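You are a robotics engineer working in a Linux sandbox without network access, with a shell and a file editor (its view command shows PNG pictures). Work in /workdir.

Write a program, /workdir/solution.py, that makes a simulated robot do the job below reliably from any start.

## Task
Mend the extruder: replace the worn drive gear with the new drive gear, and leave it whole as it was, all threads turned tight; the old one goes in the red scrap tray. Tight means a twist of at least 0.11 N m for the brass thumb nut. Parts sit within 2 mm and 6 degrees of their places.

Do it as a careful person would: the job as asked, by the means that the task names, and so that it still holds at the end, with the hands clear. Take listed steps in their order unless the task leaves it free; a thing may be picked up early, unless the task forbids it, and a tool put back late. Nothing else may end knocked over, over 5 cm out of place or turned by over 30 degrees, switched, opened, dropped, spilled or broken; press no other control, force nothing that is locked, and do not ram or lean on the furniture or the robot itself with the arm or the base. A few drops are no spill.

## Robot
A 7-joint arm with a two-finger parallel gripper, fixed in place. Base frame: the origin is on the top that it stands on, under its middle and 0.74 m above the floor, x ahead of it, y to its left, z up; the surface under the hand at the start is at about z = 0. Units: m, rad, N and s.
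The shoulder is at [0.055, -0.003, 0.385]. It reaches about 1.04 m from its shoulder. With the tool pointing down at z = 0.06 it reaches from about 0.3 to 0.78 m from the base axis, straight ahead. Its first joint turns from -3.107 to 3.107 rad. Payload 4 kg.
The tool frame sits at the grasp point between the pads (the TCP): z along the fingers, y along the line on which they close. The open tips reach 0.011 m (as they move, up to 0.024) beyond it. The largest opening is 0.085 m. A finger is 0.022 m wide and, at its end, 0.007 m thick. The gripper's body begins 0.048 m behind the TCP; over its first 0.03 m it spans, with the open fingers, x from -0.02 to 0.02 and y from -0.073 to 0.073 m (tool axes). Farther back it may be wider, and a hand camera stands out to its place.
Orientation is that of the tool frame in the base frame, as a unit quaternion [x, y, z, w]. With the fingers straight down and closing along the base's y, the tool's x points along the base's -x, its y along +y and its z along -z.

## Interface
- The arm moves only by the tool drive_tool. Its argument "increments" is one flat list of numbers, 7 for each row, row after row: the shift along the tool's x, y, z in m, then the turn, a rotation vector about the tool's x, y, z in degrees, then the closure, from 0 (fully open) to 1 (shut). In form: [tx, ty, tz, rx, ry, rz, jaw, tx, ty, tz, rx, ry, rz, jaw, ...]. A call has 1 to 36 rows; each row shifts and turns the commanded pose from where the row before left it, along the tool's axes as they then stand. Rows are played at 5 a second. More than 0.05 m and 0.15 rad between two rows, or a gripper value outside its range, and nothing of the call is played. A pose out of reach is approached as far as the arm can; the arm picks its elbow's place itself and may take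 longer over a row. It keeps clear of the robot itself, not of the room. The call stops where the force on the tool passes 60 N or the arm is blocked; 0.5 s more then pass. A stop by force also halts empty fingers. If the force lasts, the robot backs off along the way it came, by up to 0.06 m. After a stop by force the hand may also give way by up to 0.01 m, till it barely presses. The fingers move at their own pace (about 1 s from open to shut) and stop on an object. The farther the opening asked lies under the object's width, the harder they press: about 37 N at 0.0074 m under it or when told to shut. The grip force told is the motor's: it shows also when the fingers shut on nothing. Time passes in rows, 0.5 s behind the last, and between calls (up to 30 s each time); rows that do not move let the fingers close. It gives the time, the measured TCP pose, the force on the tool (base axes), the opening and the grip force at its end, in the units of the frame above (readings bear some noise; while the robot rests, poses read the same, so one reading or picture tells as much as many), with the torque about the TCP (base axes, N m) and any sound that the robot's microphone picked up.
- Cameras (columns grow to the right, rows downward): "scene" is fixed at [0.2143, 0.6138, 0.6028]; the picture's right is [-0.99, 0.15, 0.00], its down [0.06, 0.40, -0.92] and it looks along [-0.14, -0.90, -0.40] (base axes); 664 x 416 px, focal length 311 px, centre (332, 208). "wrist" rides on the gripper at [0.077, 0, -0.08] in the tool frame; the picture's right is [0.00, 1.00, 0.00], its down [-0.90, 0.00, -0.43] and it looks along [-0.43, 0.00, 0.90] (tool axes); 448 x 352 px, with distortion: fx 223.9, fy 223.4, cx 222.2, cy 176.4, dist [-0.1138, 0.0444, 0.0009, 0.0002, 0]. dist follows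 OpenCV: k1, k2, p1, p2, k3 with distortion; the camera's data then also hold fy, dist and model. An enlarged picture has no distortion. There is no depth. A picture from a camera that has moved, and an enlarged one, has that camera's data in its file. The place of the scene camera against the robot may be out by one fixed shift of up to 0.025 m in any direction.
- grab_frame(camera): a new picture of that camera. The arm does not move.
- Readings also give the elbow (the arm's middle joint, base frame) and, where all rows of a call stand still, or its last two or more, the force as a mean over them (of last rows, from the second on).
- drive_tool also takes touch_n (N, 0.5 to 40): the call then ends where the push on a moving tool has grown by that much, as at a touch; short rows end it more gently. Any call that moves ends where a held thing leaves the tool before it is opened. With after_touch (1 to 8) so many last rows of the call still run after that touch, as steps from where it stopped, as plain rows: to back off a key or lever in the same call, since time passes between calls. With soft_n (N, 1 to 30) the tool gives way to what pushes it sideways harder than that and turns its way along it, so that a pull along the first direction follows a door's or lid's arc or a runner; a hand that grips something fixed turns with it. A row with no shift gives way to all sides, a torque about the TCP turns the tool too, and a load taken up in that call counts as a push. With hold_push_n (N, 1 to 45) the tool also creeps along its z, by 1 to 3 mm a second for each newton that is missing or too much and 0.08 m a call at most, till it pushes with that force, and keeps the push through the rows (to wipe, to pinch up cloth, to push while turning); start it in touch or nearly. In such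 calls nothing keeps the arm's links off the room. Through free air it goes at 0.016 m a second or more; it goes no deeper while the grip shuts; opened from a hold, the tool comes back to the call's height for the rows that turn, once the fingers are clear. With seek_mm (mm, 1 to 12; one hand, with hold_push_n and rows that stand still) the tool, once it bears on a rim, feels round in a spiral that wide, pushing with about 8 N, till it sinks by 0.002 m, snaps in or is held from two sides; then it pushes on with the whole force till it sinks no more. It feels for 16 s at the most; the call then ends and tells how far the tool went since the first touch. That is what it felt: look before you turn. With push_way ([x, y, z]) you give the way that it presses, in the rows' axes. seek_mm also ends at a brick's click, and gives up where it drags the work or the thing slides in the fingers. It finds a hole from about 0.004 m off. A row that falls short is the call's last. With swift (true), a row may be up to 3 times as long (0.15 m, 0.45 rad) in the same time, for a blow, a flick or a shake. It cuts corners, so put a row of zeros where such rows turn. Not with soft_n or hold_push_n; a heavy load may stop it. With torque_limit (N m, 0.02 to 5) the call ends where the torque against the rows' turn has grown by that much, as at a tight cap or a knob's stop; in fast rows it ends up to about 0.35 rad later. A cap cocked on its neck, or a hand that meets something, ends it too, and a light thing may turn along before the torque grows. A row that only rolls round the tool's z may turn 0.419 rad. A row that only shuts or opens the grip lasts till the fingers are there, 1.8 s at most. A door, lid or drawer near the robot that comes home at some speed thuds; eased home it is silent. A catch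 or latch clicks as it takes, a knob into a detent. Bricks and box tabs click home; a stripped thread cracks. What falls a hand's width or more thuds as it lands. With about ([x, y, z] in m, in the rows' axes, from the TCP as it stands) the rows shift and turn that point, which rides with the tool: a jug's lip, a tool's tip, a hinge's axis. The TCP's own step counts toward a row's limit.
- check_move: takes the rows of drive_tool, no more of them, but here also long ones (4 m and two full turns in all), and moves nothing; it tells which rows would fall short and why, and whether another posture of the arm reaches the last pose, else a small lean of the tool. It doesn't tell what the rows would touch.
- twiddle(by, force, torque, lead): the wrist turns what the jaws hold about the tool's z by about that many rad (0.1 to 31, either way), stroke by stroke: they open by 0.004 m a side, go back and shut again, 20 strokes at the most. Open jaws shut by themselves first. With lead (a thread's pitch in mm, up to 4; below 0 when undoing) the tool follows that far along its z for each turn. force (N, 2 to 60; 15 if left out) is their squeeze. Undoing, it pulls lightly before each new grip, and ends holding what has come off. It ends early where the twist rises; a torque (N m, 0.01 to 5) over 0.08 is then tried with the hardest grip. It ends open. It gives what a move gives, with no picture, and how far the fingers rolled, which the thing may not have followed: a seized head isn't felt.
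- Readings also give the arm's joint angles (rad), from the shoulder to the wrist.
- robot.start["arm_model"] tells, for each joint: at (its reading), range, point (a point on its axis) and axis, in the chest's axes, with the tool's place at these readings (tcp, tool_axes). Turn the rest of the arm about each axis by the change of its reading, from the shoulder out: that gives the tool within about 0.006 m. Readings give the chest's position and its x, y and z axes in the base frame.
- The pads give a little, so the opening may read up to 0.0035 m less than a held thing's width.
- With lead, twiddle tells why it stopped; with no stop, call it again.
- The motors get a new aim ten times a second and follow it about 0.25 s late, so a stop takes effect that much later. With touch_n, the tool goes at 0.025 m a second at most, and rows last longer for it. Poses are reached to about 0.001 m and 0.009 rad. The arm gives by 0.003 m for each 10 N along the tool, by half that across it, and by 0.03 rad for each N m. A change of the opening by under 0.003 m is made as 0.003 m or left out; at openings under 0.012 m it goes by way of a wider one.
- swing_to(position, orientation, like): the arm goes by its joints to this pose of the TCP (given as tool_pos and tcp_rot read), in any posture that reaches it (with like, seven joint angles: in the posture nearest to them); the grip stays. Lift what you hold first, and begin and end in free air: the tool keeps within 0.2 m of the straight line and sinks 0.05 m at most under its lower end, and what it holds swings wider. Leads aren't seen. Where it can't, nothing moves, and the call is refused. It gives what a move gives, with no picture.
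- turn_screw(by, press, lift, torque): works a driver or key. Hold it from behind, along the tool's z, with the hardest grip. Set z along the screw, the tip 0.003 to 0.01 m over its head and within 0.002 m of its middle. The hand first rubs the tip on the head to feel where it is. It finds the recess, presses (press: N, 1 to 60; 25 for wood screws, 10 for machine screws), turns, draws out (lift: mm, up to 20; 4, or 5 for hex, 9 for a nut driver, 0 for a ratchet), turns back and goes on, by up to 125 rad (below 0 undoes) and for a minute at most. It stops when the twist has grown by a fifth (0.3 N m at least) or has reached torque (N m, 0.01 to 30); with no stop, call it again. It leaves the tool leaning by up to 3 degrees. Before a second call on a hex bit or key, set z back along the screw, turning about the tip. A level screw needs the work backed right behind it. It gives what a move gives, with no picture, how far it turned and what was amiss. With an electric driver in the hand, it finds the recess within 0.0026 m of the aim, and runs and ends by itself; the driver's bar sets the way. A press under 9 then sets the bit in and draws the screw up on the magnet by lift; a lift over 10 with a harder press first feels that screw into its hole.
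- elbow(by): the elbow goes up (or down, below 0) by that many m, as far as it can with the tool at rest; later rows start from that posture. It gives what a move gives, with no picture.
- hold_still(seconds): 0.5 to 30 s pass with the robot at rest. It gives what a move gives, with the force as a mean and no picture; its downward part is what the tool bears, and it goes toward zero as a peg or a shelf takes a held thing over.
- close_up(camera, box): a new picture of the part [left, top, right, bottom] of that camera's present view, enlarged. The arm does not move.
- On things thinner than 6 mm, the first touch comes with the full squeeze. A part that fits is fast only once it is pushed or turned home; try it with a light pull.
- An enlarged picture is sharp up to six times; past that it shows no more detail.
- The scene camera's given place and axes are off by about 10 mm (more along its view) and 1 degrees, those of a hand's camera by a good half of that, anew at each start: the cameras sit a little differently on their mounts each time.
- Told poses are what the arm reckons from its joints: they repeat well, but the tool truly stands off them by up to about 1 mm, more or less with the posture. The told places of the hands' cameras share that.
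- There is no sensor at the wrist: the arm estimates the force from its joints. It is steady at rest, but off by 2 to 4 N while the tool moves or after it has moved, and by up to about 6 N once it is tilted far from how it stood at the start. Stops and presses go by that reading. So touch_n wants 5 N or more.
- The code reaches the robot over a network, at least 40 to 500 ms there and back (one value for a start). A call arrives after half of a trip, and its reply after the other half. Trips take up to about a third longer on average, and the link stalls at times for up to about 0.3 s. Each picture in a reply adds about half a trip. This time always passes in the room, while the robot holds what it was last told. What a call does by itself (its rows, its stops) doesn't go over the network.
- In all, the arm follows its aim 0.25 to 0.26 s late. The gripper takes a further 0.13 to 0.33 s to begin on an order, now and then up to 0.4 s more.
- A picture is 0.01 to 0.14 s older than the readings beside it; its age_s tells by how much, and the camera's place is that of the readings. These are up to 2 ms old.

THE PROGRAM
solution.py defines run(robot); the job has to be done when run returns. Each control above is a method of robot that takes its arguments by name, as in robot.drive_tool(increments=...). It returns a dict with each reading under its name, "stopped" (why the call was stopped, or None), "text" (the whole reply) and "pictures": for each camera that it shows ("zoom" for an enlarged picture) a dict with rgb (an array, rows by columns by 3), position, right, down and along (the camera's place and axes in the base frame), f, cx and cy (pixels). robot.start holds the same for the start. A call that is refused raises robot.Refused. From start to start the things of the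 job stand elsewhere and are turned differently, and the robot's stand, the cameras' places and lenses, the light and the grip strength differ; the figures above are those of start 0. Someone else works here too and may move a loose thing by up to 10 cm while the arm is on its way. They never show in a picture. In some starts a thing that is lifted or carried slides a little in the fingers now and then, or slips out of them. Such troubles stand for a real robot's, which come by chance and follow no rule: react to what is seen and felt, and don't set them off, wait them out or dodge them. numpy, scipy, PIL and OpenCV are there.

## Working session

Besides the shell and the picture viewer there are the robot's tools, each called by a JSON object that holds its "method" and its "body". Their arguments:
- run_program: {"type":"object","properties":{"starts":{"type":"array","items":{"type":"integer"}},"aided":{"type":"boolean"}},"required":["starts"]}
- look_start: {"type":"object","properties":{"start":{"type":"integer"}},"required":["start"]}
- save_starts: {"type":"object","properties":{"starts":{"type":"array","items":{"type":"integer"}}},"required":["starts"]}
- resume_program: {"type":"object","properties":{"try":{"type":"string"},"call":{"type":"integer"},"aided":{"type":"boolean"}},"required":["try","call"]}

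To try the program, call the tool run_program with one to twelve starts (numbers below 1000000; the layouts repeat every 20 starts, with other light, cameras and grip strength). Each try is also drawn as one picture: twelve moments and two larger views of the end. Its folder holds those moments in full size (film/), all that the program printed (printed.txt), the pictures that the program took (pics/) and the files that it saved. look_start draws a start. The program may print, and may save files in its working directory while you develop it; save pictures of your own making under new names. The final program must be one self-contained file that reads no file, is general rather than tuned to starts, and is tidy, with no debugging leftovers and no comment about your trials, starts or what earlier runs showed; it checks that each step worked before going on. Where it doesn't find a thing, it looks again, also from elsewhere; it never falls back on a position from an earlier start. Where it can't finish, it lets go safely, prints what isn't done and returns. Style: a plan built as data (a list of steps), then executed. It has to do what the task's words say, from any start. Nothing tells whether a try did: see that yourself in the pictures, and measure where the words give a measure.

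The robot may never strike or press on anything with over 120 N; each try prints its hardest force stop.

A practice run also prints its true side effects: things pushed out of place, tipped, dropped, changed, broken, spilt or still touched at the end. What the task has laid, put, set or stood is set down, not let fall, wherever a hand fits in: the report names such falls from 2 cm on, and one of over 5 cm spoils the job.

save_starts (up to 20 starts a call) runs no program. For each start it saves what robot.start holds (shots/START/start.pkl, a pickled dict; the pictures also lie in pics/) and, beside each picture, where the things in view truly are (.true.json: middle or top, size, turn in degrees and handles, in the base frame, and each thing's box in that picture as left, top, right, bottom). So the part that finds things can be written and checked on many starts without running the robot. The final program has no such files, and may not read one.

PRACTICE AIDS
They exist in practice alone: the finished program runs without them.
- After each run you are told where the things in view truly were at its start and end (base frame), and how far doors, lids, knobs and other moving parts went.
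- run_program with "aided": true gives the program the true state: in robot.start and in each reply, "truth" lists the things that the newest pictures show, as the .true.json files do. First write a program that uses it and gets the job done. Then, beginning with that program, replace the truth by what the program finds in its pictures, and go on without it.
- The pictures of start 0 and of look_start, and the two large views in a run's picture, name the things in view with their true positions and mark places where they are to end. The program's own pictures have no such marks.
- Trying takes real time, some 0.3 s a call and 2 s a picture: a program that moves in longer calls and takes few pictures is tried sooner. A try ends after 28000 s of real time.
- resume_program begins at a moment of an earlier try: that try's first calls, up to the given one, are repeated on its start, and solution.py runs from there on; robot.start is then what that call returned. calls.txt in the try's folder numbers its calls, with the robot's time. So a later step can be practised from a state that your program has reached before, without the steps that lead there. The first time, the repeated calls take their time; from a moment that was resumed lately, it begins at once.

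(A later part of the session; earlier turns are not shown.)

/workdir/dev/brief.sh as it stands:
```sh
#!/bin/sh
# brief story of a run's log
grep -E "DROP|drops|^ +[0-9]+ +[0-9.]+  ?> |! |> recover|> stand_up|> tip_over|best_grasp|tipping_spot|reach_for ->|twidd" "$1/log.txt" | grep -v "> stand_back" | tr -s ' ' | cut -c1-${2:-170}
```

```bash
cd /workdir && sed -n 1,400p src/e_job.py
```

```text
# ---------------------------------------------------------------- the job
# The extruder's frame has its origin on the bench under the motor shaft; -y is the open side,
# where the tray stands. The hand keeps to that side. Yaws of the hand are given in this frame.

STUD = 15.5 * MM
STUD_TOP = 96 * MM
COVER_TOP = 84 * MM
SHAFT_TOP = 60 * MM
MOTOR_TOP = 48 * MM
TRAY_FLOOR = 4 * MM
ROOM_BEHIND = 0.075
PITCH = 0.7 * MM
TIGHT = 0.15  # N m, with a margin over what is asked
GOOD_MATCH = 0.62

SEARCH_Z = 0.42
TRAVEL_Z = 0.14
WORK_YAW = np.pi
YAW_RANGE = np.radians([90, 335])
GRIP_LEANS = np.radians([0, -14, 14, -26, 26])
TIPPING_LEANS = np.radians([-28, 62])
STROKE_START, STROKE_ROWS, STROKE_ROW = np.radians(160), 6, np.radians(24)
STROKE_TURNS = STROKE_ROWS * STROKE_ROW / (2 * np.pi)
PAD_CORNER = np.array([11 * MM, 0.0, 24 * MM])
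VIEWPOINTS = [(0.0, -0.09, 0.22, 215), (0.04, -0.10, 0.24, 270), (-0.08, -0.10, 0.24, 180),
              (0.02, -0.16, 0.26, 150), (-0.05, -0.06, 0.32, 300), (-0.10, -0.12, 0.28, 320)]


@dataclass(eq=False)
class Part:
    name: str
    shape: Shape
    seat: tuple  # of its underside, in the extruder's frame
    entry_z: float  # the top of the stud or shaft that it goes on
    brass: bool = False
    place: str = "seat"  # or "hand", "bench", "tray", "astray"
    has_fallen: bool = False
    stance: Shape = None  # how it was last seen to lie
    pose: Pose = None  # where it was last seen to lie
    sightings: list = field(default_factory=list)  # since it went astray
    hold: Pose = None  # in the tool's frame
    hold_seen: np.ndarray = None  # where the camera takes that place to be
    tight_z: float = None  # a nut's top as it was found

    def __post_init__(self):
        self.stance = self.shape

    @property
    def stances(self):
        return [self.shape] + (FALLEN[self.shape] if self.has_fallen else [])

    @property
    def foot(self):
        return self.pose.position - self.stance.height * UP

    @property
    def lean(self):
        """The lean of the hand at which it holds the part level."""
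        return float(np.arcsin(self.hold.axes[0, 2])) if self.place == "hand" else 0.0


class Job:
    def __init__(self, robot):
        self.arm = Arm(robot)
        self.origin, self.yaw, self.tray = None, 0.0, None
        self.maps = {}
        self.parts = {part.name: part for part in (
            Part("front nut", NUT, (-STUD, -STUD, COVER_TOP), STUD_TOP, brass=True),
            Part("rear nut", NUT, (STUD, STUD, COVER_TOP), STUD_TOP, brass=True),
            Part("fan", FAN, (0, 0, 74 * MM), STUD_TOP),
            Part("heat sink", SINK, (0, 0, 64 * MM), STUD_TOP),
            Part("worn gear", GEAR, (0, 0, MOTOR_TOP), SHAFT_TOP),
            Part("new gear", GEAR, (0, 0, MOTOR_TOP), SHAFT_TOP, brass=True, place="bench"))}

    def at(self, x, y, z):
        return self.origin + about_z(self.yaw) @ np.array([x, y, z])

    def local(self, points):
        return (points - self.origin) @ about_z(self.yaw)

    def tool(self, yaw, lean=0.0):
        return pointing_down(self.yaw + yaw, lean)

    def seated(self, part):
        return Pose(self.at(*part.seat) + part.shape.height * UP, about_z(self.yaw))

    def others(self, part):
        """The shape and the top of each other part whose place is known."""
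        return [(other.stance, (self.seated(other) if other.place == "seat" else other.pose).position)
                for other in self.parts.values() if other is not part and (other.place == "seat" or other.pose)]

    # -- getting about

    def rise(self, z=TRAVEL_Z):
        if self.arm.aim[2] < z - MM:
            self.arm.go(at_height(self.arm.aim, z), step=0.02)

    def travel(self, point, axes, z=TRAVEL_Z, opening=None):
        self.rise(z)
        self.arm.go_round(at_height(point, z), axes, opening=opening, rest=1)

    def stand_back(self, viewpoint=VIEWPOINTS[0]):
        """Goes to a viewpoint in a fresh posture and maps the bench from there."""
        *position, yaw = viewpoint
        self.rise()
        self.arm.take_posture(self.at(*position), self.yaw + np.radians(yaw))
        self.maps[viewpoint] = Bench(self.arm.frame(), self.origin, before=self.maps.get(viewpoint))
        return self.maps[viewpoint]

    def bench(self):
        return Bench(self.arm.frame(), self.origin)

    def look_for(self, shape, guess, reach, spread=np.pi, slack=MM):
        """The shape's pose within reach of the guess and slack of its height, or None."""
        view = self.arm.close_up(guess.position, 1.35 * shape.width + 2 * reach)
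        if view is None:
            return None
        pose = view.search(shape, guess, reach, spread)
        slack += 0.035 * (view.eye[2] - guess.position[2])
        return pose if pose.score > GOOD_MATCH and abs(pose.position[2] - guess.position[2]) < slack else None

    # -- finding the extruder

    def find_extruder(self):
        arm = self.arm
        self.rise(SEARCH_Z)
        first = azimuth(arm.aim)
        for turn in (0.0, 0.6, -0.6, 1.2, -1.2, 0.3, -0.3, 1.8, -1.8):
            side = float(np.clip(first + turn, -2.2, 2.2))
            lookout = SHOULDER + np.array([0.42 * np.cos(side), 0.42 * np.sin(side), SEARCH_Z])
            arm.take_posture(lookout, side)
            for spot in Bench(arm.frame(), arm.position, 0.5).teal_things()[:10]:
                pose = self.look_for_cover(at_height(spot, COVER_TOP))
                if pose and self.confirm_extruder(pose):
                    return
                if pose:
                    arm.take_posture(lookout, side)
        raise Unfinished("the extruder was not found")

    def look_for_cover(self, point):
        """The fan with its nuts within a few centimetres of the point, or None."""
        view = self.arm.close_up(point, 0.13)
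        if view is None:
            return None
        hub = view.search(HUB, Pose(point, np.eye(3)), 0.04)
        pose = view.search(COVER, Pose(hub.at_level(COVER_TOP), np.eye(3)), 2 * MM)
        if pose.score < GOOD_MATCH or abs(pose.position[2] - COVER_TOP) > 0.025:
            return None
        return Pose(pose.at_level(COVER_TOP), pose.axes)

    def confirm_extruder(self, pose):
        """Looks again from above, which a printed picture fails, and finds the open side by the tray."""
        side = azimuth(pose.position)
        for turn, back in ((0.0, 0.0), (0.7, 0.0), (-0.7, 0.0), (0.0, 0.08)):
            point = at_height(pose.position - back * about_z(side)[:, 0], 0.36)
            self.arm.go(point, pointing_down(side + turn), rest=1)
            again = self.look_for_cover(pose.position)
            if again is None or apart(again.position, pose.position) > 0.025:
                return False
            self.tray = Bench(self.arm.frame(), again.position).tray()
            if self.tray:
                self.origin, self.yaw = at_height(again.position, 0.0), heading(again.axes)
                if (self.tray.position - self.origin) @ again.axes @ [1, 1, 0] > 0:
                    self.yaw += np.pi
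                return True
        raise Unfinished("the scrap tray was not found")

    def calibrate(self):
        """Finds the extruder's exact place and the camera's true mount from views all round the fan."""
        arm, sightings, misfit = self.arm, [], np.inf
        arm.take_posture(self.at(0, -0.03, 0.36), self.yaw + np.radians(215))
        for x, y, z, yaw in ((0, -0.03, 0.26, 215), (0, -0.02, 0.24, 180), (0, 0, 0.14, 180), (0.04, 0, 0.14, 180),
                             (-0.01, -0.04, 0.14, 180), (0, 0, 0.14, 230), (0, 0, 0.14, 290)):
            arm.go(self.at(x, y, z), self.tool(np.radians(yaw)), rest=2)
            guess = Pose(self.at(0, 0, COVER_TOP), about_z(self.yaw))
            pose = self.look_for(COVER, guess, 0.015, 0.05, slack=0.025)
            if pose:
                sightings.append(pose)
                arm.mount, self.origin, self.yaw, misfit = adjust(sightings, arm.mount, self.origin, self.yaw, COVER_TOP)
        if len(sightings) < 5 or misfit > 0.5 * MM:
            raise Unfinished("the extruder could not be measured")

    # -- finding the loose things

    def is_part(self, part, pose):
        """Whether what was seen at the pose has the part's colour and is not something else of its size."""
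        if part.shape.round and is_brass(pose) != part.brass:
            return False
        tops = [top for shape, top in self.others(part) if abs(shape.width - part.shape.width) < 0.01]
        tops += [] if part.shape.round else [self.at(0, 0, MOTOR_TOP)]
        return all(apart(pose.at_level(top[2]), top) > 4 * MM or abs(pose.position[2] - top[2]) > 0.02 for top in tops)

    def look_at(self, part, foot, reach, stances):
        """Looks whether the part lies within reach of the foot in one of these stances, and notes how."""
        astray = part.place == "astray"
        axes = part.pose.axes if part.pose else np.eye(3)
        fits = [(self.look_for(stance, Pose(foot + stance.height * UP, axes), reach, slack=0.015 if astray else MM),
                 stance) for stance in stances]
        fits = [(pose, stance) for pose, stance in fits if pose and self.is_part(part, pose)]
        if not fits:
            return False
        pose, part.stance = max(fits, key=lambda fit: fit[0].score * fit[1].weight)
        top = foot[2] + part.stance.height
        if astray:
            part.sightings.append(pose)
            top = pose.position[2] if len(part.sightings) == 1 and foot[2] > 0.03 else top
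            top = max(crossing_height(part.sightings, top), part.stance.height)
        turn = 0.0 if part.stance.round else wrap(heading(pose.axes) - heading(axes), part.stance.period)
        part.pose = Pose(pose.at_level(top), about_z(turn) @ axes, pose.score, pose.view)
        return True

    def look_again(self, part, reach):
        return self.look_at(part, part.foot, reach, [part.stance])

    def suspects(self, part, bench):
        """Where the part might stand: at its last place, where the map has changed, or where some thing lies."""
        shape = part.shape

        def foot(point, floor):
            return at_height(bench.view.along_sight(point, floor + shape.height / 2), floor)

        feet = [part.foot] if part.pose else []
        for point, _ in bench.changes(shape)[:4]:
            feet.append(foot(point, 0.0))
            if part.place == "astray":
                feet += [foot(point, z) for z in (COVER_TOP, SHAFT_TOP) if apart(foot(point, z), self.origin) < 0.03]
        things = [(foot(point, 0.0), plain) for point, plain in bench.things(shape)]
        if part.pose:
            things.sort(key=lambda thing: 3 * max(apart(thing[0], part.foot) - 0.11, 0) - thing[1])
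        return feet + [point for point, _ in things
                       if all(apart(point, top) > other.radius for other, top in self.others(part))][:6]

    def find(self, part, first=0):
        """Finds a loose part, beginning with that viewpoint, and gives the map of what lies around it."""
        for viewpoint in VIEWPOINTS[first:] + VIEWPOINTS[:first]:
            bench = self.stand_back(viewpoint)
            for foot in self.suspects(part, bench):
                part.sightings.clear()
                if self.look_at(part, foot, 0.009 + part.shape.width / 5, part.stances):
                    bench.leave_out(part.pose.position, part.stance.radius + 6 * MM)
                    return bench
        raise Unfinished(f"the {part.name} was not found")

    def find_tray(self):
        for viewpoint in VIEWPOINTS:
            self.tray = self.stand_back(viewpoint).tray()
            if self.tray:
                return
        raise Unfinished("the scrap tray was not found")

    def on_seat(self, part, slack):
        """The part's pose if it is seen on its stud or shaft, no more than slack over its seat."""
        seat = self.seated(part)
        pose = self.look_for(part.shape, Pose(seat.position + slack / 3 * UP, seat.axes), 4 * MM,
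                             np.pi if part.shape.round else 0.05, slack)
        if pose is None:
            return None
        eye, sight = pose.view.eye, pose.position - pose.view.eye
        on_axis = eye + sight * (sight[:2] @ (seat.position - eye)[:2]) / (sight[:2] @ sight[:2])
        if apart(on_axis, seat.position) > 1.5 * MM or not -2 * MM < on_axis[2] - seat.position[2] < slack:
            return None
        return Pose(on_axis, pose.axes, pose.score, pose.view)

    # -- room for the hand

    def hand_room(self, bench, points, axes, shape):
        """The least gap between the open hand, with its fingertips at each point, and what stands around it."""
        half = (shape.width + shape.gap) / 2 + 4 * MM
        wrist = points - 0.335 * axes[:, 2] - SHOULDER
        reach = np.hypot(wrist[:, 0], wrist[:, 1])
        roll = np.abs(wrap(heading(axes) - np.arctan2(wrist[:, 1], wrist[:, 0])))
        gaps = [np.full(len(points), 0.02), 2 * (reach - 0.255), 2 * (0.7 - reach), 0.2 * (2.6 - roll)]
        bulges = [((0, 0, -back), 0.045) for back in (0.13, 0.2, 0.28)]
        for side in (-1, 1):
            gaps.append(bench.room(points + side * half * axes[:, 1]) - 0.012)
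            gaps.append(bench.room(points + side * (half + 0.02) * axes[:, 1]) + 0.004)
            bulges += [((0, side * (half + 0.025), -0.075), 0.022), ((0.077, side * 0.025, -0.105), 0.028)]
        for offset, radius in bulges:
            x, y, z = self.local(points + axes @ offset).T
            bottom = z - 0.02 - radius * abs(axes[2, 0])
            gaps += [np.maximum(np.hypot(x, y) - radius - 0.028, bottom - STUD_TOP), ROOM_BEHIND + 0.25 * z - radius - y]
        return np.min(gaps, axis=0)

    def best_spot(self, part, bench, yaws, leans):
        """Where, and at which yaw, the part has room on the bench, and the hand at each of these leans."""
        points = bench.grid[::3, ::3].reshape(-1, 3)
        fit = np.minimum(bench.room(points) - part.shape.radius - 0.006 * (len(leans) - 1), 0.018)
        for other, top in self.others(part):
            if top[2] < MOTOR_TOP:
                gap = np.linalg.norm((points - top)[:, :2], axis=1) - part.shape.radius - other.radius
                fit = np.minimum(fit, gap - 0.01)
        local = self.local(points)
        cost = (0.05 * np.linalg.norm(local - [0, -0.06, 0], axis=1) + 0.1 * np.maximum(local[:, 1], 0)
                + 0.5 * np.maximum(0.28 - np.linalg.norm(points - SHOULDER, axis=1), 0))
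        room = np.array([[self.hand_room(bench, points, self.tool(yaw, lean), part.stance) for lean in leans]
                         for yaw in yaws])
        room = np.minimum(room.min(1), fit)
        merit = room - cost - 0.0013 * np.abs(yaws - WORK_YAW)[:, None]
        k, best = np.unravel_index(merit.argmax(), merit.shape)
        if room[k, best] < -0.01:
            raise Unfinished(f"there is no room for the {part.name}")
        return points[best], yaws[k]

    def free_spot(self, part, bench):
        return self.best_spot(part, bench, np.radians([180, 225, 270]), [part.lean])

    def tipping_spot(self, part, bench):
        return self.best_spot(part, bench, np.radians(np.arange(90, 231, 10)), TIPPING_LEANS)

    def best_grasp(self, part, bench, tried):
        """The yaw and lean of the hand that have most room around the part, unlike those tried in vain."""
        shape, own = part.stance, heading(part.pose.axes) - self.yaw
        if shape.round:
            costs = {yaw: 0.0 for yaw in np.arange(*YAW_RANGE, np.radians(10))}
        else:
            costs = {(own + turn) % (2 * np.pi): cost
                     for turn, cost in zip(np.radians([180, 0, 90, 270]), (0.0, 0.006, 0.014, 0.012))}

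        def merit(grasp):
            yaw, lean = grasp
            return (self.hand_room(bench, part.foot[None], self.tool(yaw, lean), shape)[0] - costs[yaw]
                    - 0.004 * abs(yaw - np.radians(215)) - (0.02 + 0.02 * abs(lean) if lean else 0.0)
                    - 0.015 * sum(abs(np.sin(yaw - earlier)) < 0.4 for earlier in tried))

        return max(((yaw, lean) for yaw in costs if YAW_RANGE[0] <= yaw <= YAW_RANGE[1] for lean in GRIP_LEANS),
                   key=merit)

    # -- picking up and setting down

    def note_hold(self, part, pose, seen):
        arm = self.arm
        part.hold = Pose((pose.position - arm.position) @ arm.axes, arm.axes.T @ pose.axes)
        part.hold_seen = (seen - arm.position) @ arm.axes

    def held_pose(self, part):
        arm = self.arm
        return Pose(arm.position + arm.axes @ part.hold.position, arm.axes @ part.hold.axes)

    def take(self, part, pose):
        """Shuts the fingers on a part that is known to be at the pose; tells whether they hold it."""
        arm, shape = self.arm, part.stance
        if not arm.grip(shape.span(heading(arm.axes) - heading(pose.axes))):
            arm.set_opening(shape.width + shape.gap)
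            return False
        part.place = "hand"
        seen = self.look_for(shape, pose, 3 * MM, np.pi if shape.round else 0.1, slack=2 * MM)
        if seen:
            turn = 0.0 if shape.round else wrap(heading(seen.axes) - heading(pose.axes), shape.period)
            pose = Pose(seen.at_level(pose.position[2]), about_z(turn) @ pose.axes)
        self.note_hold(part, pose, (seen or pose).position)
        return True

    def reach_for(self, part, yaw, lean):
        """Lowers the open fingers round a loose part, looking afresh at each stage; tells whether they got there."""
        arm, shape, axes = self.arm, part.stance, self.tool(yaw, lean)
        opening = shape.span(self.yaw + yaw - heading(part.pose.axes)) + shape.gap + 4 * MM
        tip = np.array([-15 * MM * np.sin(lean), 0.0, PAD_CORNER[2]])
        offset = (shape.grip_z - tip[2] + (PAD_CORNER[0] - abs(tip[0])) * abs(np.sin(lean))) * UP - axes @ tip
        self.travel(part.foot + offset, axes, max(TRAVEL_Z, part.foot[2] + 0.07), opening + 6 * MM)
        if not self.look_again(part, 0.012):
            return False
        above = part.foot + offset + 0.025 * UP
        guard = {"touch_n": 8} if part.place == "astray" else {}
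        if not arm.move(above, opening=opening, rest=1, **guard) or not self.look_again(part, 5 * MM):
            return False
        goal = part.foot + offset
        arm.go(at_height(goal, arm.aim[2]))
        if arm.lower(goal[2], 4 * MM) and arm.position[2] > goal[2] + 0.45 * shape.height:
            return False
        arm.rest()
        if not self.look_again(part, 3 * MM):
            return False
        if apart(part.foot + offset, arm.position) > 0.4 * MM:
            arm.move(arm.aim + 0.7 * at_height(part.foot + offset - arm.position, 0.0))
        return True

    def pick_up(self, part):
        """Finds a loose part and takes it."""
        tried = []
        for _ in range(6):
            yaw, lean = self.best_grasp(part, self.find(part, len(tried) // 2), tried)
            if self.reach_for(part, yaw, lean) and self.take(part, part.pose):
                return
            tried.append(yaw)
        raise Unfinished(f"the {part.name} could not be picked up")

    def check_grip(self, part):
        """Looks at the held part and notes where it has slid to in the fingers."""
        arm, shape = self.arm, part.shape
        pose = self.look_for(shape, self.held_pose(part), 6 * MM, np.pi if shape.round else 0.03, slack=4 * MM)
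        if pose is None:
            return
        slide = (pose.position - arm.position) @ arm.axes - part.hold_seen
        sight = (part.hold_seen - arm.camera_at) / np.linalg.norm(part.hold_seen - arm.camera_at)
        if abs(slide @ sight) < MM:  # less than the camera can tell
            slide -= (slide @ sight) * sight
        part.hold.position, part.hold_seen = part.hold.position + slide, part.hold_seen + slide

    def set_down(self, part, point, yaw):
        """Lowers the held part until it stands on the point below, and lets go."""
```

```bash
cd /workdir && sed -n 400,760p src/e_job.py; cat dev/harness.py dev/inject.py
```

```text
        """Lowers the held part until it stands on the point below, and lets go."""
        arm, shape, axes = self.arm, part.stance, self.tool(yaw, part.lean)
        top = point + shape.height * UP
        touch = top - axes @ part.hold.position
        arm.go(touch + 0.014 * UP, axes, step=0.025)
        if not arm.lower(touch[2] - 0.012):
            raise Unfinished(f"the {part.name} did not come to stand")
        part.pose = Pose(top, about_z(heading(self.held_pose(part).axes)))
        part.place = "bench"
        arm.set_opening(shape.width + shape.gap)
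        self.rise()

    def park(self, part, spot=None):
        """Sets the held part on a spot of the bench that is seen to be free."""
        for _ in range(4):
            point, yaw = spot or self.free_spot(part, self.stand_back())
            self.travel(point, self.tool(yaw))
            if self.bench().room(point) > part.shape.radius:
                return self.set_down(part, point, yaw)
            spot = None
        raise Unfinished(f"there is no room for the {part.name}")

    # -- parts that have slipped out of the fingers

    def is_seated(self, part):
        """Looks from two sides whether the part is on its stud or shaft."""
        for yaw in (WORK_YAW, WORK_YAW + 1.2):
            self.travel(self.at(*part.seat), self.tool(yaw), opening=0.06)
            if self.on_seat(part, 6 * MM if part.shape is NUT else 2 * MM):
                return True
        return False

    def tip_over(self, shape, spot, yaw, before, after):
        """Gives the part at the spot a quarter turn, which takes its middle from one height to the other."""
        arm, wide = self.arm, shape.width + shape.gap + 2 * MM
        first, last = (self.tool(yaw, lean) for lean in TIPPING_LEANS)
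        corner = spot + max(14.5 * MM - after, 3 * MM) * self.tool(yaw)[:, 0]
        low = corner - first @ PAD_CORNER + 1.5 * MM * UP
        arm.go(low + 0.024 * UP, first, opening=wide)
        arm.lower(low[2], 3 * MM)
        if arm.grip(shape.width):
            middle = first.T @ (at_height(spot, before) - arm.aim)
            arm.go(at_height(spot, 0.04) - first @ middle)
            arm.go(at_height(spot, 0.04) - last @ middle, last, rest=1)
            arm.lower(after - 4 * MM - (last @ middle)[2])
        arm.set_opening(wide)
        arm.go(arm.aim + 0.035 * UP, step=0.02)
        arm.go(at_height(spot, TRAVEL_Z), self.tool(yaw))

    def turn_over(self, part, tips):
        """Sets the held part down where there is room and tips it over, from its edge once or from its face twice."""
        spot, yaw = self.tipping_spot(part, self.stand_back())
        self.travel(spot, self.tool(yaw))
        self.set_down(part, spot, yaw)
        part.has_fallen = True
        flat, on_edge = part.shape.height / 2, part.shape.width / 2
        for before, after in [(flat, on_edge), (on_edge, flat)][-tips:]:
            self.tip_over(part.stance, spot, yaw, before, after)

    def stand_up(self, part):
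        """Turns a part on the bench over until it is seen upright."""
        for _ in range(5):
            self.find(part)
            if not part.stance.tips:
                return
            self.pick_up(part)
            self.turn_over(part, part.stance.tips)
        raise Unfinished(f"the {part.name} could not be stood up")

    def pick_up_scrap(self, part):
        """Picks up scrap that has fallen, unless it lies in the tray where the fingers cannot get at it."""
        try:
            self.pick_up(part)
        except Unfinished:
            if part.pose is None or np.any(np.abs((part.foot - self.tray.position) @ self.tray.axes)[:2] > TRAY_SIZE[:2] / 2):
                raise
            part.place = "tray"
        return part.place == "hand"

    def recover(self, part):
        """Sees to it that a part gone astray is on its seat or, unless it is scrap, upright on a free spot."""
        part.pose, part.stance = None, part.shape
        if self.is_seated(part):
            part.place = "seat"
            return
        part.has_fallen = True
        if part.name != "worn gear":
            self.pick_up(part)
            self.park(part)
            self.stand_up(part)

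    # -- the nuts

    def over_nut(self, nut):
        """Puts the open fingers round the nut, ready for a stroke."""
        seat = self.at(*nut.seat)
        self.travel(seat, self.tool(STROKE_START), opening=NUT.width + NUT.gap)
        self.arm.go(seat + (NUT.grip_z + 0.016) * UP)
        self.reach_down(seat + NUT.grip_z * UP)

    def rolls(self, way, opening, rows=STROKE_ROWS):
        return [(NO_MOVE, way * STROKE_ROW * UP, opening)] * rows

    def strokes(self, count, way, press=0.0):
        """Turns the nut stroke by stroke, off (way 1) or on (way -1); begins and ends open."""
        wide = NUT.width + NUT.gap
        push = [(-press * UP, NO_MOVE, 0.0)] if press else []
        ease = [(press * UP, NO_MOVE, wide)] if press else []
        turn = [(NO_MOVE, NO_MOVE, 0.0)] + push + self.rolls(way, 0.0) + [(NO_MOVE, NO_MOVE, wide)] + ease
        back = self.rolls(-way, wide)
        stroke = turn + back if way > 0 else back + turn
        for done in range(0, count, 2):
            if not self.arm.play(stroke * min(2, count - done)):
                raise Unfinished(f"the nut's stroke was stopped ({self.arm.stopped})")

    def nut_top(self, nut):
        self.arm.rest()
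        pose = self.on_seat(nut, 0.013)
        if pose is None:
            raise Slipped
        return pose.position[2]

    def comes_off(self, nut):
        """Grips the nut and pulls lightly; keeps hold of it if it follows."""
        arm, start = self.arm, self.arm.aim
        top = at_height(self.at(*nut.seat), self.nut_top(nut))
        before = at_height(start, max(top[2] - NUT.height + NUT.grip_z, start[2]))
        arm.go(before)
        if not self.take(nut, Pose(top, about_z(self.yaw))):
            raise Unfinished(f"the {nut.name} could not be gripped")
        arm.go(before + 4 * MM * UP, rest=2)
        if arm.position[2] - before[2] > 2.6 * MM:
            return True
        arm.go(before)
        self.let_go(nut)
        arm.go(start)
        return False

    def unscrew(self, nut):
        self.over_nut(nut)
        if nut.tight_z is None:
            nut.tight_z = self.nut_top(nut)
            self.strokes(16, 1)
        for _ in range(8):
            if self.comes_off(nut):
                return
            self.strokes(2, 1)
        raise Unfinished(f"the {nut.name} does not come off")

    def run_down(self, nut):
        """Turns the nut on until it is as low as it was found and the fingers slide on it."""
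        last_strokes = False
        for _ in range(10):
            turns = (self.nut_top(nut) - nut.tight_z) / PITCH
            if last_strokes and turns < 1:
                return
            last_strokes = turns < 2.5
            count = np.ceil((max(turns, 0) + 0.6) / STROKE_TURNS) if last_strokes else 5
            self.strokes(int(count), -1, 1.5 * MM if turns > 5 else 0.0)
        raise Unfinished(f"the {nut.name} does not run down its thread")

    # -- taking parts off and putting them on

    def let_go(self, part):
        part.place = "seat"
        self.arm.set_opening(part.shape.width + part.shape.gap)

    def reach_down(self, point):
        """Lowers the open fingers to the point, trying a little to each side if they land on something."""
        arm = self.arm
        above = arm.aim[2]
        for aside in (0.0, 0.8 * MM, -0.8 * MM, 1.6 * MM, -1.6 * MM):
            arm.go(at_height(point + aside * arm.aim_axes[:, 0], above))
            if not arm.lower(point[2], 3 * MM) or arm.position[2] < point[2] + 2 * MM:
                return
            arm.go(at_height(arm.aim, above))
        raise Unfinished("the fingers do not fit in")

    def lift_off(self, part):
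        """Takes the part off its studs or shaft."""
        arm, shape = self.arm, part.shape
        if shape is NUT:
            self.unscrew(part)
        else:
            seat = self.at(*part.seat)
            self.travel(seat, self.tool(WORK_YAW), opening=shape.width + shape.gap)
            arm.go(seat + (shape.grip_z + 0.016) * UP, step=0.02, rest=1)
            self.reach_down(seat + shape.grip_z * UP)
            if not self.take(part, self.seated(part)):
                raise Unfinished(f"the {part.name} could not be gripped")
        start = arm.aim
        if not arm.move(at_height(start, part.entry_z + shape.height + part.hold.position[2] + 4 * MM), step=5 * MM):
            arm.lower(start[2])
            self.let_go(part)
            raise Unfinished(f"the {part.name} is stuck")
        self.rise()

    def fitting_axes(self, part):
        """The tool's axes at which the held part has the turn of its seat."""
        if part.shape.round:
            return self.tool(WORK_YAW)
        turn = heading(self.held_pose(part).axes) - heading(self.arm.axes)
        yaw = np.radians(170) + (-turn - np.radians(170)) % (2 * np.pi)
        while yaw > np.radians(300):
            yaw -= part.shape.period
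        return self.tool(yaw)

    def insert(self, part):
        """Lowers the held part onto its studs or shaft; tells whether it went down."""
        arm, shape, axes = self.arm, part.shape, self.fitting_axes(part)
        seat = self.seated(part).position
        entry = at_height(seat, part.entry_z + shape.height)
        slack = 8 * MM if shape is NUT else 4 * MM
        self.travel(seat - axes @ part.hold.position, axes)
        for attempt in range(3):
            arm.go(entry + 8 * MM * UP - axes @ part.hold.position, step=0.02, rest=2)
            self.check_grip(part)
            home_z = (seat - axes @ part.hold.position)[2]
            arm.go(entry + 3 * MM * UP - axes @ part.hold.position, rest=1)
            arm.lower(home_z - 4 * MM)
            if arm.position[2] - home_z > slack:
                arm.play([(NO_MOVE, NO_MOVE, 0.0)] * 4, hold_push_n=8, seek_mm=2 + attempt)
            if arm.position[2] - home_z > slack:
                arm.lower(home_z - 4 * MM)
            if arm.position[2] - home_z < slack:
                return True
            arm.go(at_height(arm.aim, entry[2] + 8 * MM + part.hold.position[2]), step=5 * MM)
        return False

    # -- the steps of the plan

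    def take_off(self, part):
        if part.place == "seat":
            spot = self.free_spot(part, self.stand_back())
            self.lift_off(part)
            self.park(part, spot)

    def scrap(self, part):
        if part.place == "seat":
            self.find_tray()
            self.lift_off(part)
        elif not self.pick_up_scrap(part):
            return
        for _ in range(6):
            self.travel(self.tray.position, self.tool(WORK_YAW))
            tray = self.bench().tray()
            if tray and apart(tray.position, self.arm.position) < 0.012:
                break
            self.tray = tray
            if tray is None:
                self.find_tray()
        else:
            raise Unfinished("the scrap tray could not be reached")
        self.set_down(part, at_height(tray.position, TRAY_FLOOR), WORK_YAW)
        part.place = "tray"
        if not self.look_at(part, part.foot, 0.012, part.stances):
            raise Slipped

    def put_on(self, part):
        if part.place == "seat":
            return
        for _ in range(4):
            self.pick_up(part)
            if abs(part.lean) < 0.1 and self.insert(part):
                self.let_go(part)
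                if not self.is_seated(part):
                    raise Slipped
                return
            self.park(part)
        raise Unfinished(f"the {part.name} does not go on")

    def screw_on(self, nut):
        """A nut that drops past the start of the thread is the wrong way up, though its faces look alike."""
        for _ in range(3):
            self.put_on(nut)
            self.over_nut(nut)
            if self.nut_top(nut) > nut.tight_z + 2 * MM:
                return self.run_down(nut)
            self.lift_off(nut)
            self.turn_over(nut, 2)
            self.stand_up(nut)
        raise Unfinished(f"the {nut.name} does not take the thread")

    def tighten(self, nut):
        """Turns the nut on until the wrist feels it stand the twist that counts as tight."""
        arm, wide = self.arm, NUT.width + NUT.gap
        self.over_nut(nut)
        start = arm.aim
        for _ in range(6):
            arm.play(self.rolls(1, wide, 4))
            if arm.holds_twist(TIGHT, PITCH):
                return
            arm.go(start, self.tool(STROKE_START), opening=wide)
            self.strokes(2, -1)
        raise Unfinished(f"the {nut.name} does not come tight")

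    def inspect(self):
        self.travel(self.origin, self.tool(WORK_YAW), opening=WIDEST)
        for name in ("fan", "front nut", "rear nut"):
            if not self.on_seat(self.parts[name], 1.5 * MM):
                raise Unfinished(f"the {name} is not in its place")

    def carry_out(self, step, name):
        """Does one step of the plan, taking it up again whenever its part goes astray."""
        if name is None:
            return step(self)
        part = self.parts[name]
        for _ in range(6):
            try:
                if part.place == "astray":
                    self.recover(part)
                return step(self, part)
            except Slipped:
                part.place = "astray"
        raise Unfinished(f"the {name} keeps going astray")

    def withdraw(self):
        """Sets down what is held and takes the hand clear."""
        for part in self.parts.values():
            if part.place == "hand" and self.arm.held_width:
                self.park(part)
        if self.origin is not None:
            self.rise()
            self.arm.go_round(self.at(0, -0.08, 0.25), self.tool(WORK_YAW))


PLAN = [
    ("find the extruder", Job.find_extruder, None),
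    ("measure the extruder", Job.calibrate, None),
    ("find the new gear", Job.find, "new gear"),
    ("take off the front nut", Job.take_off, "front nut"),
    ("take off the rear nut", Job.take_off, "rear nut"),
    ("take off the fan", Job.take_off, "fan"),
    ("take off the heat sink", Job.take_off, "heat sink"),
    ("put the worn gear in the scrap tray", Job.scrap, "worn gear"),
    ("put on the new gear", Job.put_on, "new gear"),
    ("put on the heat sink", Job.put_on, "heat sink"),
    ("put on the fan", Job.put_on, "fan"),
    ("screw on the rear nut", Job.screw_on, "rear nut"),
    ("screw on the front nut", Job.screw_on, "front nut"),
    ("tighten the rear nut", Job.tighten, "rear nut"),
    ("tighten the front nut", Job.tighten, "front nut"),
    ("inspect the extruder", Job.inspect, None),
]


def run(robot):
    job = Job(robot)
    for number, (_, step, name) in enumerate(PLAN):
        try:
            job.carry_out(step, name)
        except (Unfinished, robot.Refused) as trouble:
            print(f"Stopped: {trouble}. Not done: {'; '.join(title for title, _, _ in PLAN[number:])}.")
            break
    else:
        print("The extruder is mended.")
    try:
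        job.withdraw()
    except (Unfinished, Slipped, robot.Refused) as trouble:
        print(f"The hand could not be taken clear: {trouble}.")


# ======================= development harness =======================
import pickle, time, traceback, functools
np.set_printoptions(precision=1, suppress=True, linewidth=200)
_S = dict(t=0.0, n=0, truth=[], depth=0, job=None, fits=[])
def _log(*a):
    with open('log.txt', 'a') as f: print(f"{_S['n']:4d} {_S['t']:6.1f} " + ' ' * _S['depth'], *a, file=f)
def _E(p):
    j = _S['job']
    return (np.asarray(p) if j.origin is None else about_z(j.yaw).T @ (np.asarray(p) - j.origin)) * 1000
_SHORT = {'brass thumb nut': 'nut', 'extruder fan': 'fan', 'extruder heat sink': 'sink', 'worn drive gear': 'worn', 'new drive gear': 'new', 'red scrap tray': 'tray'}
def _truths():
    return [(_SHORT[t['name']], np.array([*t['centre'][:2], t['foot_top_z'][1]]), t['yaw'], t['tilt']) for t in _S['truth'] if t['name'] in _SHORT and 'centre' in t]
def _near(p):
    T = _truths()
    if not T: return ''
    n, c, y, tl = min(T, key=lambda t: np.linalg.norm(t[1] - p))
    return f"true {n} {_E(c)} yaw {(y - np.degrees(_S['job'].yaw) + 180) % 360 - 180:.0f} tilt {tl}"
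def _fmt(x):
    if isinstance(x, Part): return x.name
    if isinstance(x, Pose): return f"<{_E(x.position)} {np.degrees(wrap(heading(x.axes) - _S['job'].yaw)):.1f} s{x.score:.2f}>"
    if isinstance(x, Shape): return [k for k, v in globals().items() if v is x][0]
    if isinstance(x, np.ndarray): return str(_E(x)) if x.shape == (3,) else '.'
    if isinstance(x, (float, np.floating)): return f'{x:.4g}'
    if isinstance(x, (tuple, list)): return '(' + ','.join(map(_fmt, x)) + ')'
    if isinstance(x, (Bench, View)): return '.'
    return str(x)
class _Rec:
    def __init__(s, r): s._r = r; s.start = r.start; s.Refused = r.Refused
    def __getattr__(s, name):
        def call(**kw):
            r = getattr(s._r, name)(**kw); _S['n'] += 1; _S['t'] = r.get('time_s', _S['t'])
            if r.get('pictures') and 'truth' in r: _S['truth'] = r['truth']
            if name == 'grab_frame': _log('frame', ' '.join(f"{n}({','.join(str(int(round(v))) for v in _E(c))}{'/%d' % tl if tl else ''})" for n, c, y, tl in _truths()))
            elif name not in ('close_up', 'check_move'):
                known = ('time_s', 'tool_pos', 'tcp_rot', 'wrist_force', 'torque', 'gripper_width', 'gripper_force', 'joint angles', 'elbow', 'chest position', 'chest axes', "joints allow a turn about the tool's z of", 'mean force')
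                extra = [l[:60] if "row's line" in l else l[:300] for l in r['text'].split('\n') if l.split(':')[0] not in known]
                R = Rotation.from_quat(r['tcp_rot']).as_matrix()
                _log(f"~{name[:5]} {len(kw.get('increments', [])) // 7} {[k for k in kw if k.endswith(('_n', '_mm'))] or ''} p={_E(r['tool_pos'])} y={np.degrees(heading(R) - _S['job'].yaw) % 360:.1f} F={r['wrist_force']} Tz={r['torque'][2]} w={r['gripper_width'] * 1000:.1f} g={r['gripper_force']} j3={r['joint angles'][2]:.2f}", extra or '')
            return r
        return call
def _wrap(cls, name, enter=True):
    f = getattr(cls, name)
    @functools.wraps(f)
    def g(self, *a, **k):
        if cls is Job: _S['job'] = self
        head = f"{name}({', '.join(map(_fmt, a))})"
        if enter: _log('>', head)
        _S['depth'] += 1
        try: r = f(self, *a, **k)
        except BaseException as e:
            _S['depth'] -= 1; _log('!', name, repr(e)); raise
        _S['depth'] -= 1
        if r is not None or not enter: _log('=', head if not enter else name, '->', _fmt(r), _near(r.position) if isinstance(r, Pose) else '')
        if name in ('check_grip', 'pick_up', 'take') and a[0].hold is not None:
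            _log('  hold', a[0].hold.position * 1000, 'lean %.1f' % np.degrees(np.arcsin(a[0].hold.axes[0, 2])), _fmt(self.held_pose(a[0])), _near(self.held_pose(a[0]).position))
        if name == 'look_at' and r: _log('  now', _fmt(a[0].stance), _fmt(a[0].pose), _near(a[0].pose.position))
        if name == 'calibrate': _log('  mount', self.arm.mount * 1000, self.origin * 1000, np.degrees(self.yaw))
        return r
    setattr(cls, name, g)
for _n in [n for n, v in vars(Job).items() if callable(v) and not n.startswith('_') and n not in ('at', 'tool', 'local', 'others', 'seated', 'rise', 'travel', 'bench', 'hand_room', 'held_pose', 'rolls', 'carry_out', 'fitting_axes', 'look_for', 'note_hold', 'look_again', 'best_spot', 'is_part', 'let_go')]:
    _wrap(Job, _n, _n not in ('look_at', 'on_seat', 'nut_top', 'free_spot', 'tipping_spot', 'best_grasp', 'suspects', 'look_for_cover', 'take', 'check_grip'))
_search = View.search
def _search2(self, shape, guess, reach, spread=np.pi):
    r = _search(self, shape, guess, reach, spread)
    self.n = _S['n']; arm = _S['job'].arm
    _S['fits'].append(dict(n=_S['n'], shape=_fmt(shape), guess=(guess.position, guess.axes), reach=reach, spread=spread, out=(r.position, r.axes, r.score), mount=arm.mount.copy(), truth=_truths(), tool=(arm.position, arm.axes), held=arm.held_width, E=(_S['job'].origin, _S['job'].yaw), pic={k: v for k, v in self.picture.items() if k != 'rgb'}))
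    _log('  search', _fmt(shape), _fmt(r))
    return r
View.search = _search2
PLAN = [(t, getattr(Job, s.__name__), n) for t, s, n in PLAN]
_run = run
def run(robot):
    try: _run(_Rec(robot))
    except BaseException:
        _log(traceback.format_exc()); print(traceback.format_exc()[-120:])
    finally:
        pickle.dump(_S['fits'], open('fits.pkl', 'wb'))
# dev only: lets parts drop on their way, to practise the recovery
import random
_DROPS = 3
_travel = Job.travel
def _travel2(job, point, axes, z=TRAVEL_Z, opening=None):
    arm = job.arm
    held = [p for p in job.parts.values() if p.place == 'hand' and arm.held_width]
    if held and apart(point, arm.aim) > 0.03:
        part = held[0]; key = (part.name, apart(point, job.origin) < 0.03)
        if key in _S['drops']:
            _S['drops'].remove(key); rnd = _S['rnd']; job.rise()
            goal = at_height(point, z); n = int(np.ceil(np.linalg.norm(goal - arm.aim) / 0.04)); k = rnd.randint(0, n - 1)
            w = part.shape.width + 0.004; arm.held_width = None
            _log('DROP', key, _E(arm.aim), _E(goal), k, n)
            arm.play([((goal - arm.aim) / n, NO_MOVE, w if i >= k else 0.0) for i in range(n)] + [(NO_MOVE, NO_MOVE, w)] * 6)
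            raise Slipped
    return _travel(job, point, axes, z, opening)
Job.travel = _travel2
_run2 = run
def run(robot):
    rnd = _S['rnd'] = random.Random(int(np.asarray(robot.start['pictures']['wrist']['rgb']).sum()))
    keys = [(n, b) for n in ('front nut', 'rear nut', 'fan', 'heat sink') for b in (False, True)] + [('worn gear', False), ('new gear', True)] * 2
    _S['drops'] = set(rnd.sample(keys, _DROPS)); _log('drops', _S['drops'])
    _run2(robot)
```

```bash
cd /workdir && for s in 6 1; do echo "=== $s"; cat runs/016_start$s/printed.txt | head; dev/brief.sh runs/016_start$s 200 | tail -40; done
```

```text
=== 6
Stopped: the arm was stopped (stopped in row 13: the force on the tool passed its limit at 66 N (the readings are from after the stop); the commanded pose is now the measured one). Not done: put on the new gear; put on the heat sink; put on the fan; screw on the rear nut; screw on the front nut; tighten the rear nut; tighten the front nut; inspect the extruder.
 148 346.6 = best_grasp(worn gear, ., ()) -> (2.474,0) 
 156 364.7 = reach_for -> True 
 168 380.2 > put_on(new gear)
 172 386.4 = best_grasp(new gear, ., ()) -> (3.316,0) 
 181 398.8 = reach_for -> True 
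 184 403.0 DROP ('new gear', True) [ 24.9 -124.5 140. ] [ -0.3 -0.7 140. ] 2 4
 185 405.9 ! insert Slipped()
 185 405.9 ! put_on Slipped()
 185 405.9 > recover(new gear)
 195 414.6 = best_grasp(new gear, ., ()) -> (5.696,0) 
 205 435.7 = reach_for -> True 
 209 441.8 ! stand_back Slipped()
 209 441.8 ! park Slipped()
 209 441.8 ! recover Slipped()
 209 441.8 > recover(new gear)
 223 454.0 = best_grasp(new gear, ., ()) -> (3.665,0) 
 232 472.9 = reach_for -> True 
 244 490.4 > stand_up(new gear)
 256 498.8 = best_grasp(new gear, ., ()) -> (3.316,0) 
 265 512.8 = reach_for -> True 
 271 519.7 = tipping_spot(new gear, .) -> ([ 25. -169.8 0. ],2.443) 
 276 531.2 > tip_over(GEAR_INVERTED, [ 25. -169.8 0. ], 2.443, 0.007, 0.0068)
 285 551.7 > tip_over(GEAR_INVERTED, [ 25. -169.8 0. ], 2.443, 0.0068, 0.007)
 306 577.1 = best_grasp(new gear, ., ()) -> (4.842,-0.2443) 
 315 592.1 = reach_for -> True 
 324 601.6 = best_grasp(new gear, ., (4.842)) -> (3.239,-0.2443) 
 333 615.3 = reach_for -> True 
 339 622.7 = tipping_spot(new gear, .) -> ([ 25. -169.8 0. ],2.443) 
 342 629.3 ! set_down Slipped()
 342 629.3 ! turn_over Slipped()
 342 629.3 ! stand_up Slipped()
 342 629.3 ! recover Slipped()
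 342 629.3 > recover(new gear)
 390 684.1 = best_grasp(new gear, ., ()) -> (4.712,-0.4538) 
 392 693.8 = reach_for -> False 
 404 700.2 = best_grasp(new gear, ., (4.712)) -> (4.712,-0.4538) 
 405 711.2 ! reach_for Unfinished('the arm was stopped (stopped in row 13: the force on the tool passed its limit at 66 N (the readings are from after the stop); the commanded pose is now the measured
 405 711.2 ! pick_up Unfinished('the arm was stopped (stopped in row 13: the force on the tool passed its limit at 66 N (the readings are from after the stop); the commanded pose is now the measured o
 405 711.2 ! recover Unfinished('the arm was stopped (stopped in row 13: the force on the tool passed its limit at 66 N (the readings are from after the stop); the commanded pose is now the measured o
 405 711.2 > withdraw()
=== 1
Stopped: the new gear could not be picked up. Not done: put on the new gear; put on the heat sink; put on the fan; screw on the rear nut; screw on the front nut; tighten the rear nut; tighten the front nut; inspect the extruder.
 55 139.8 ! take_off Slipped()
 55 139.8 > recover(front nut)
 70 147.9 = best_grasp(front nut, ., ()) -> (3.665,0) 
 78 166.5 = reach_for -> True 
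 90 183.5 > stand_up(front nut)
 95 186.1 > take_off(front nut)
 95 186.1 > take_off(rear nut)
 126 297.4 > take_off(fan)
 137 311.7 DROP ('fan', False) [ 0. 0. 140.] [-106.1 -4.3 140. ] 0 3
 138 314.2 ! park Slipped()
 138 314.2 ! take_off Slipped()
 138 314.2 > recover(fan)
 147 322.1 = best_grasp(fan, ., ()) -> (4.418,0) 
 155 336.4 = reach_for -> True 
 167 355.0 > stand_up(fan)
 172 357.8 > take_off(fan)
 172 357.8 > take_off(heat sink)
 189 384.2 > scrap(worn gear)
 207 407.9 > put_on(new gear)
 211 411.3 = best_grasp(new gear, ., ()) -> (3.665,0) 
 219 421.1 = reach_for -> True 
 222 425.2 DROP ('new gear', True) [ 37.6 -168.1 140. ] [ -0. 0.2 140. ] 2 5
 223 428.1 ! insert Slipped()
 223 428.1 ! put_on Slipped()
 223 428.1 > recover(new gear)
 233 436.2 = best_grasp(new gear, ., ()) -> (3.287,-0.4538) 
 235 441.2 = reach_for -> False 
 241 445.7 = best_grasp(new gear, ., (3.287)) -> (3.272,-0.4538) 
 243 450.5 = reach_for -> False 
 258 467.3 = best_grasp(new gear, ., (3.287,3.272)) -> (4.538,-0.4538) 
 260 473.6 = reach_for -> False 
 281 493.8 = best_grasp(new gear, ., (3.287,3.272,4.538)) -> (3.274,-0.4538) 
 283 499.0 = reach_for -> False 
 289 504.1 = best_grasp(new gear, ., (3.287,3.272,4.538,3.274)) -> (3.279,-0.4538) 
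 291 508.8 = reach_for -> False 
 297 513.3 = best_grasp(new gear, ., (3.287,3.272,4.538,3.274,3.279)) -> (4.014,-0.4538) 
 299 519.1 = reach_for -> False 
 299 519.1 ! pick_up Unfinished('the new gear could not be picked up')
 299 519.1 ! recover Unfinished('the new gear could not be picked up')
 299 519.1 > withdraw()
```

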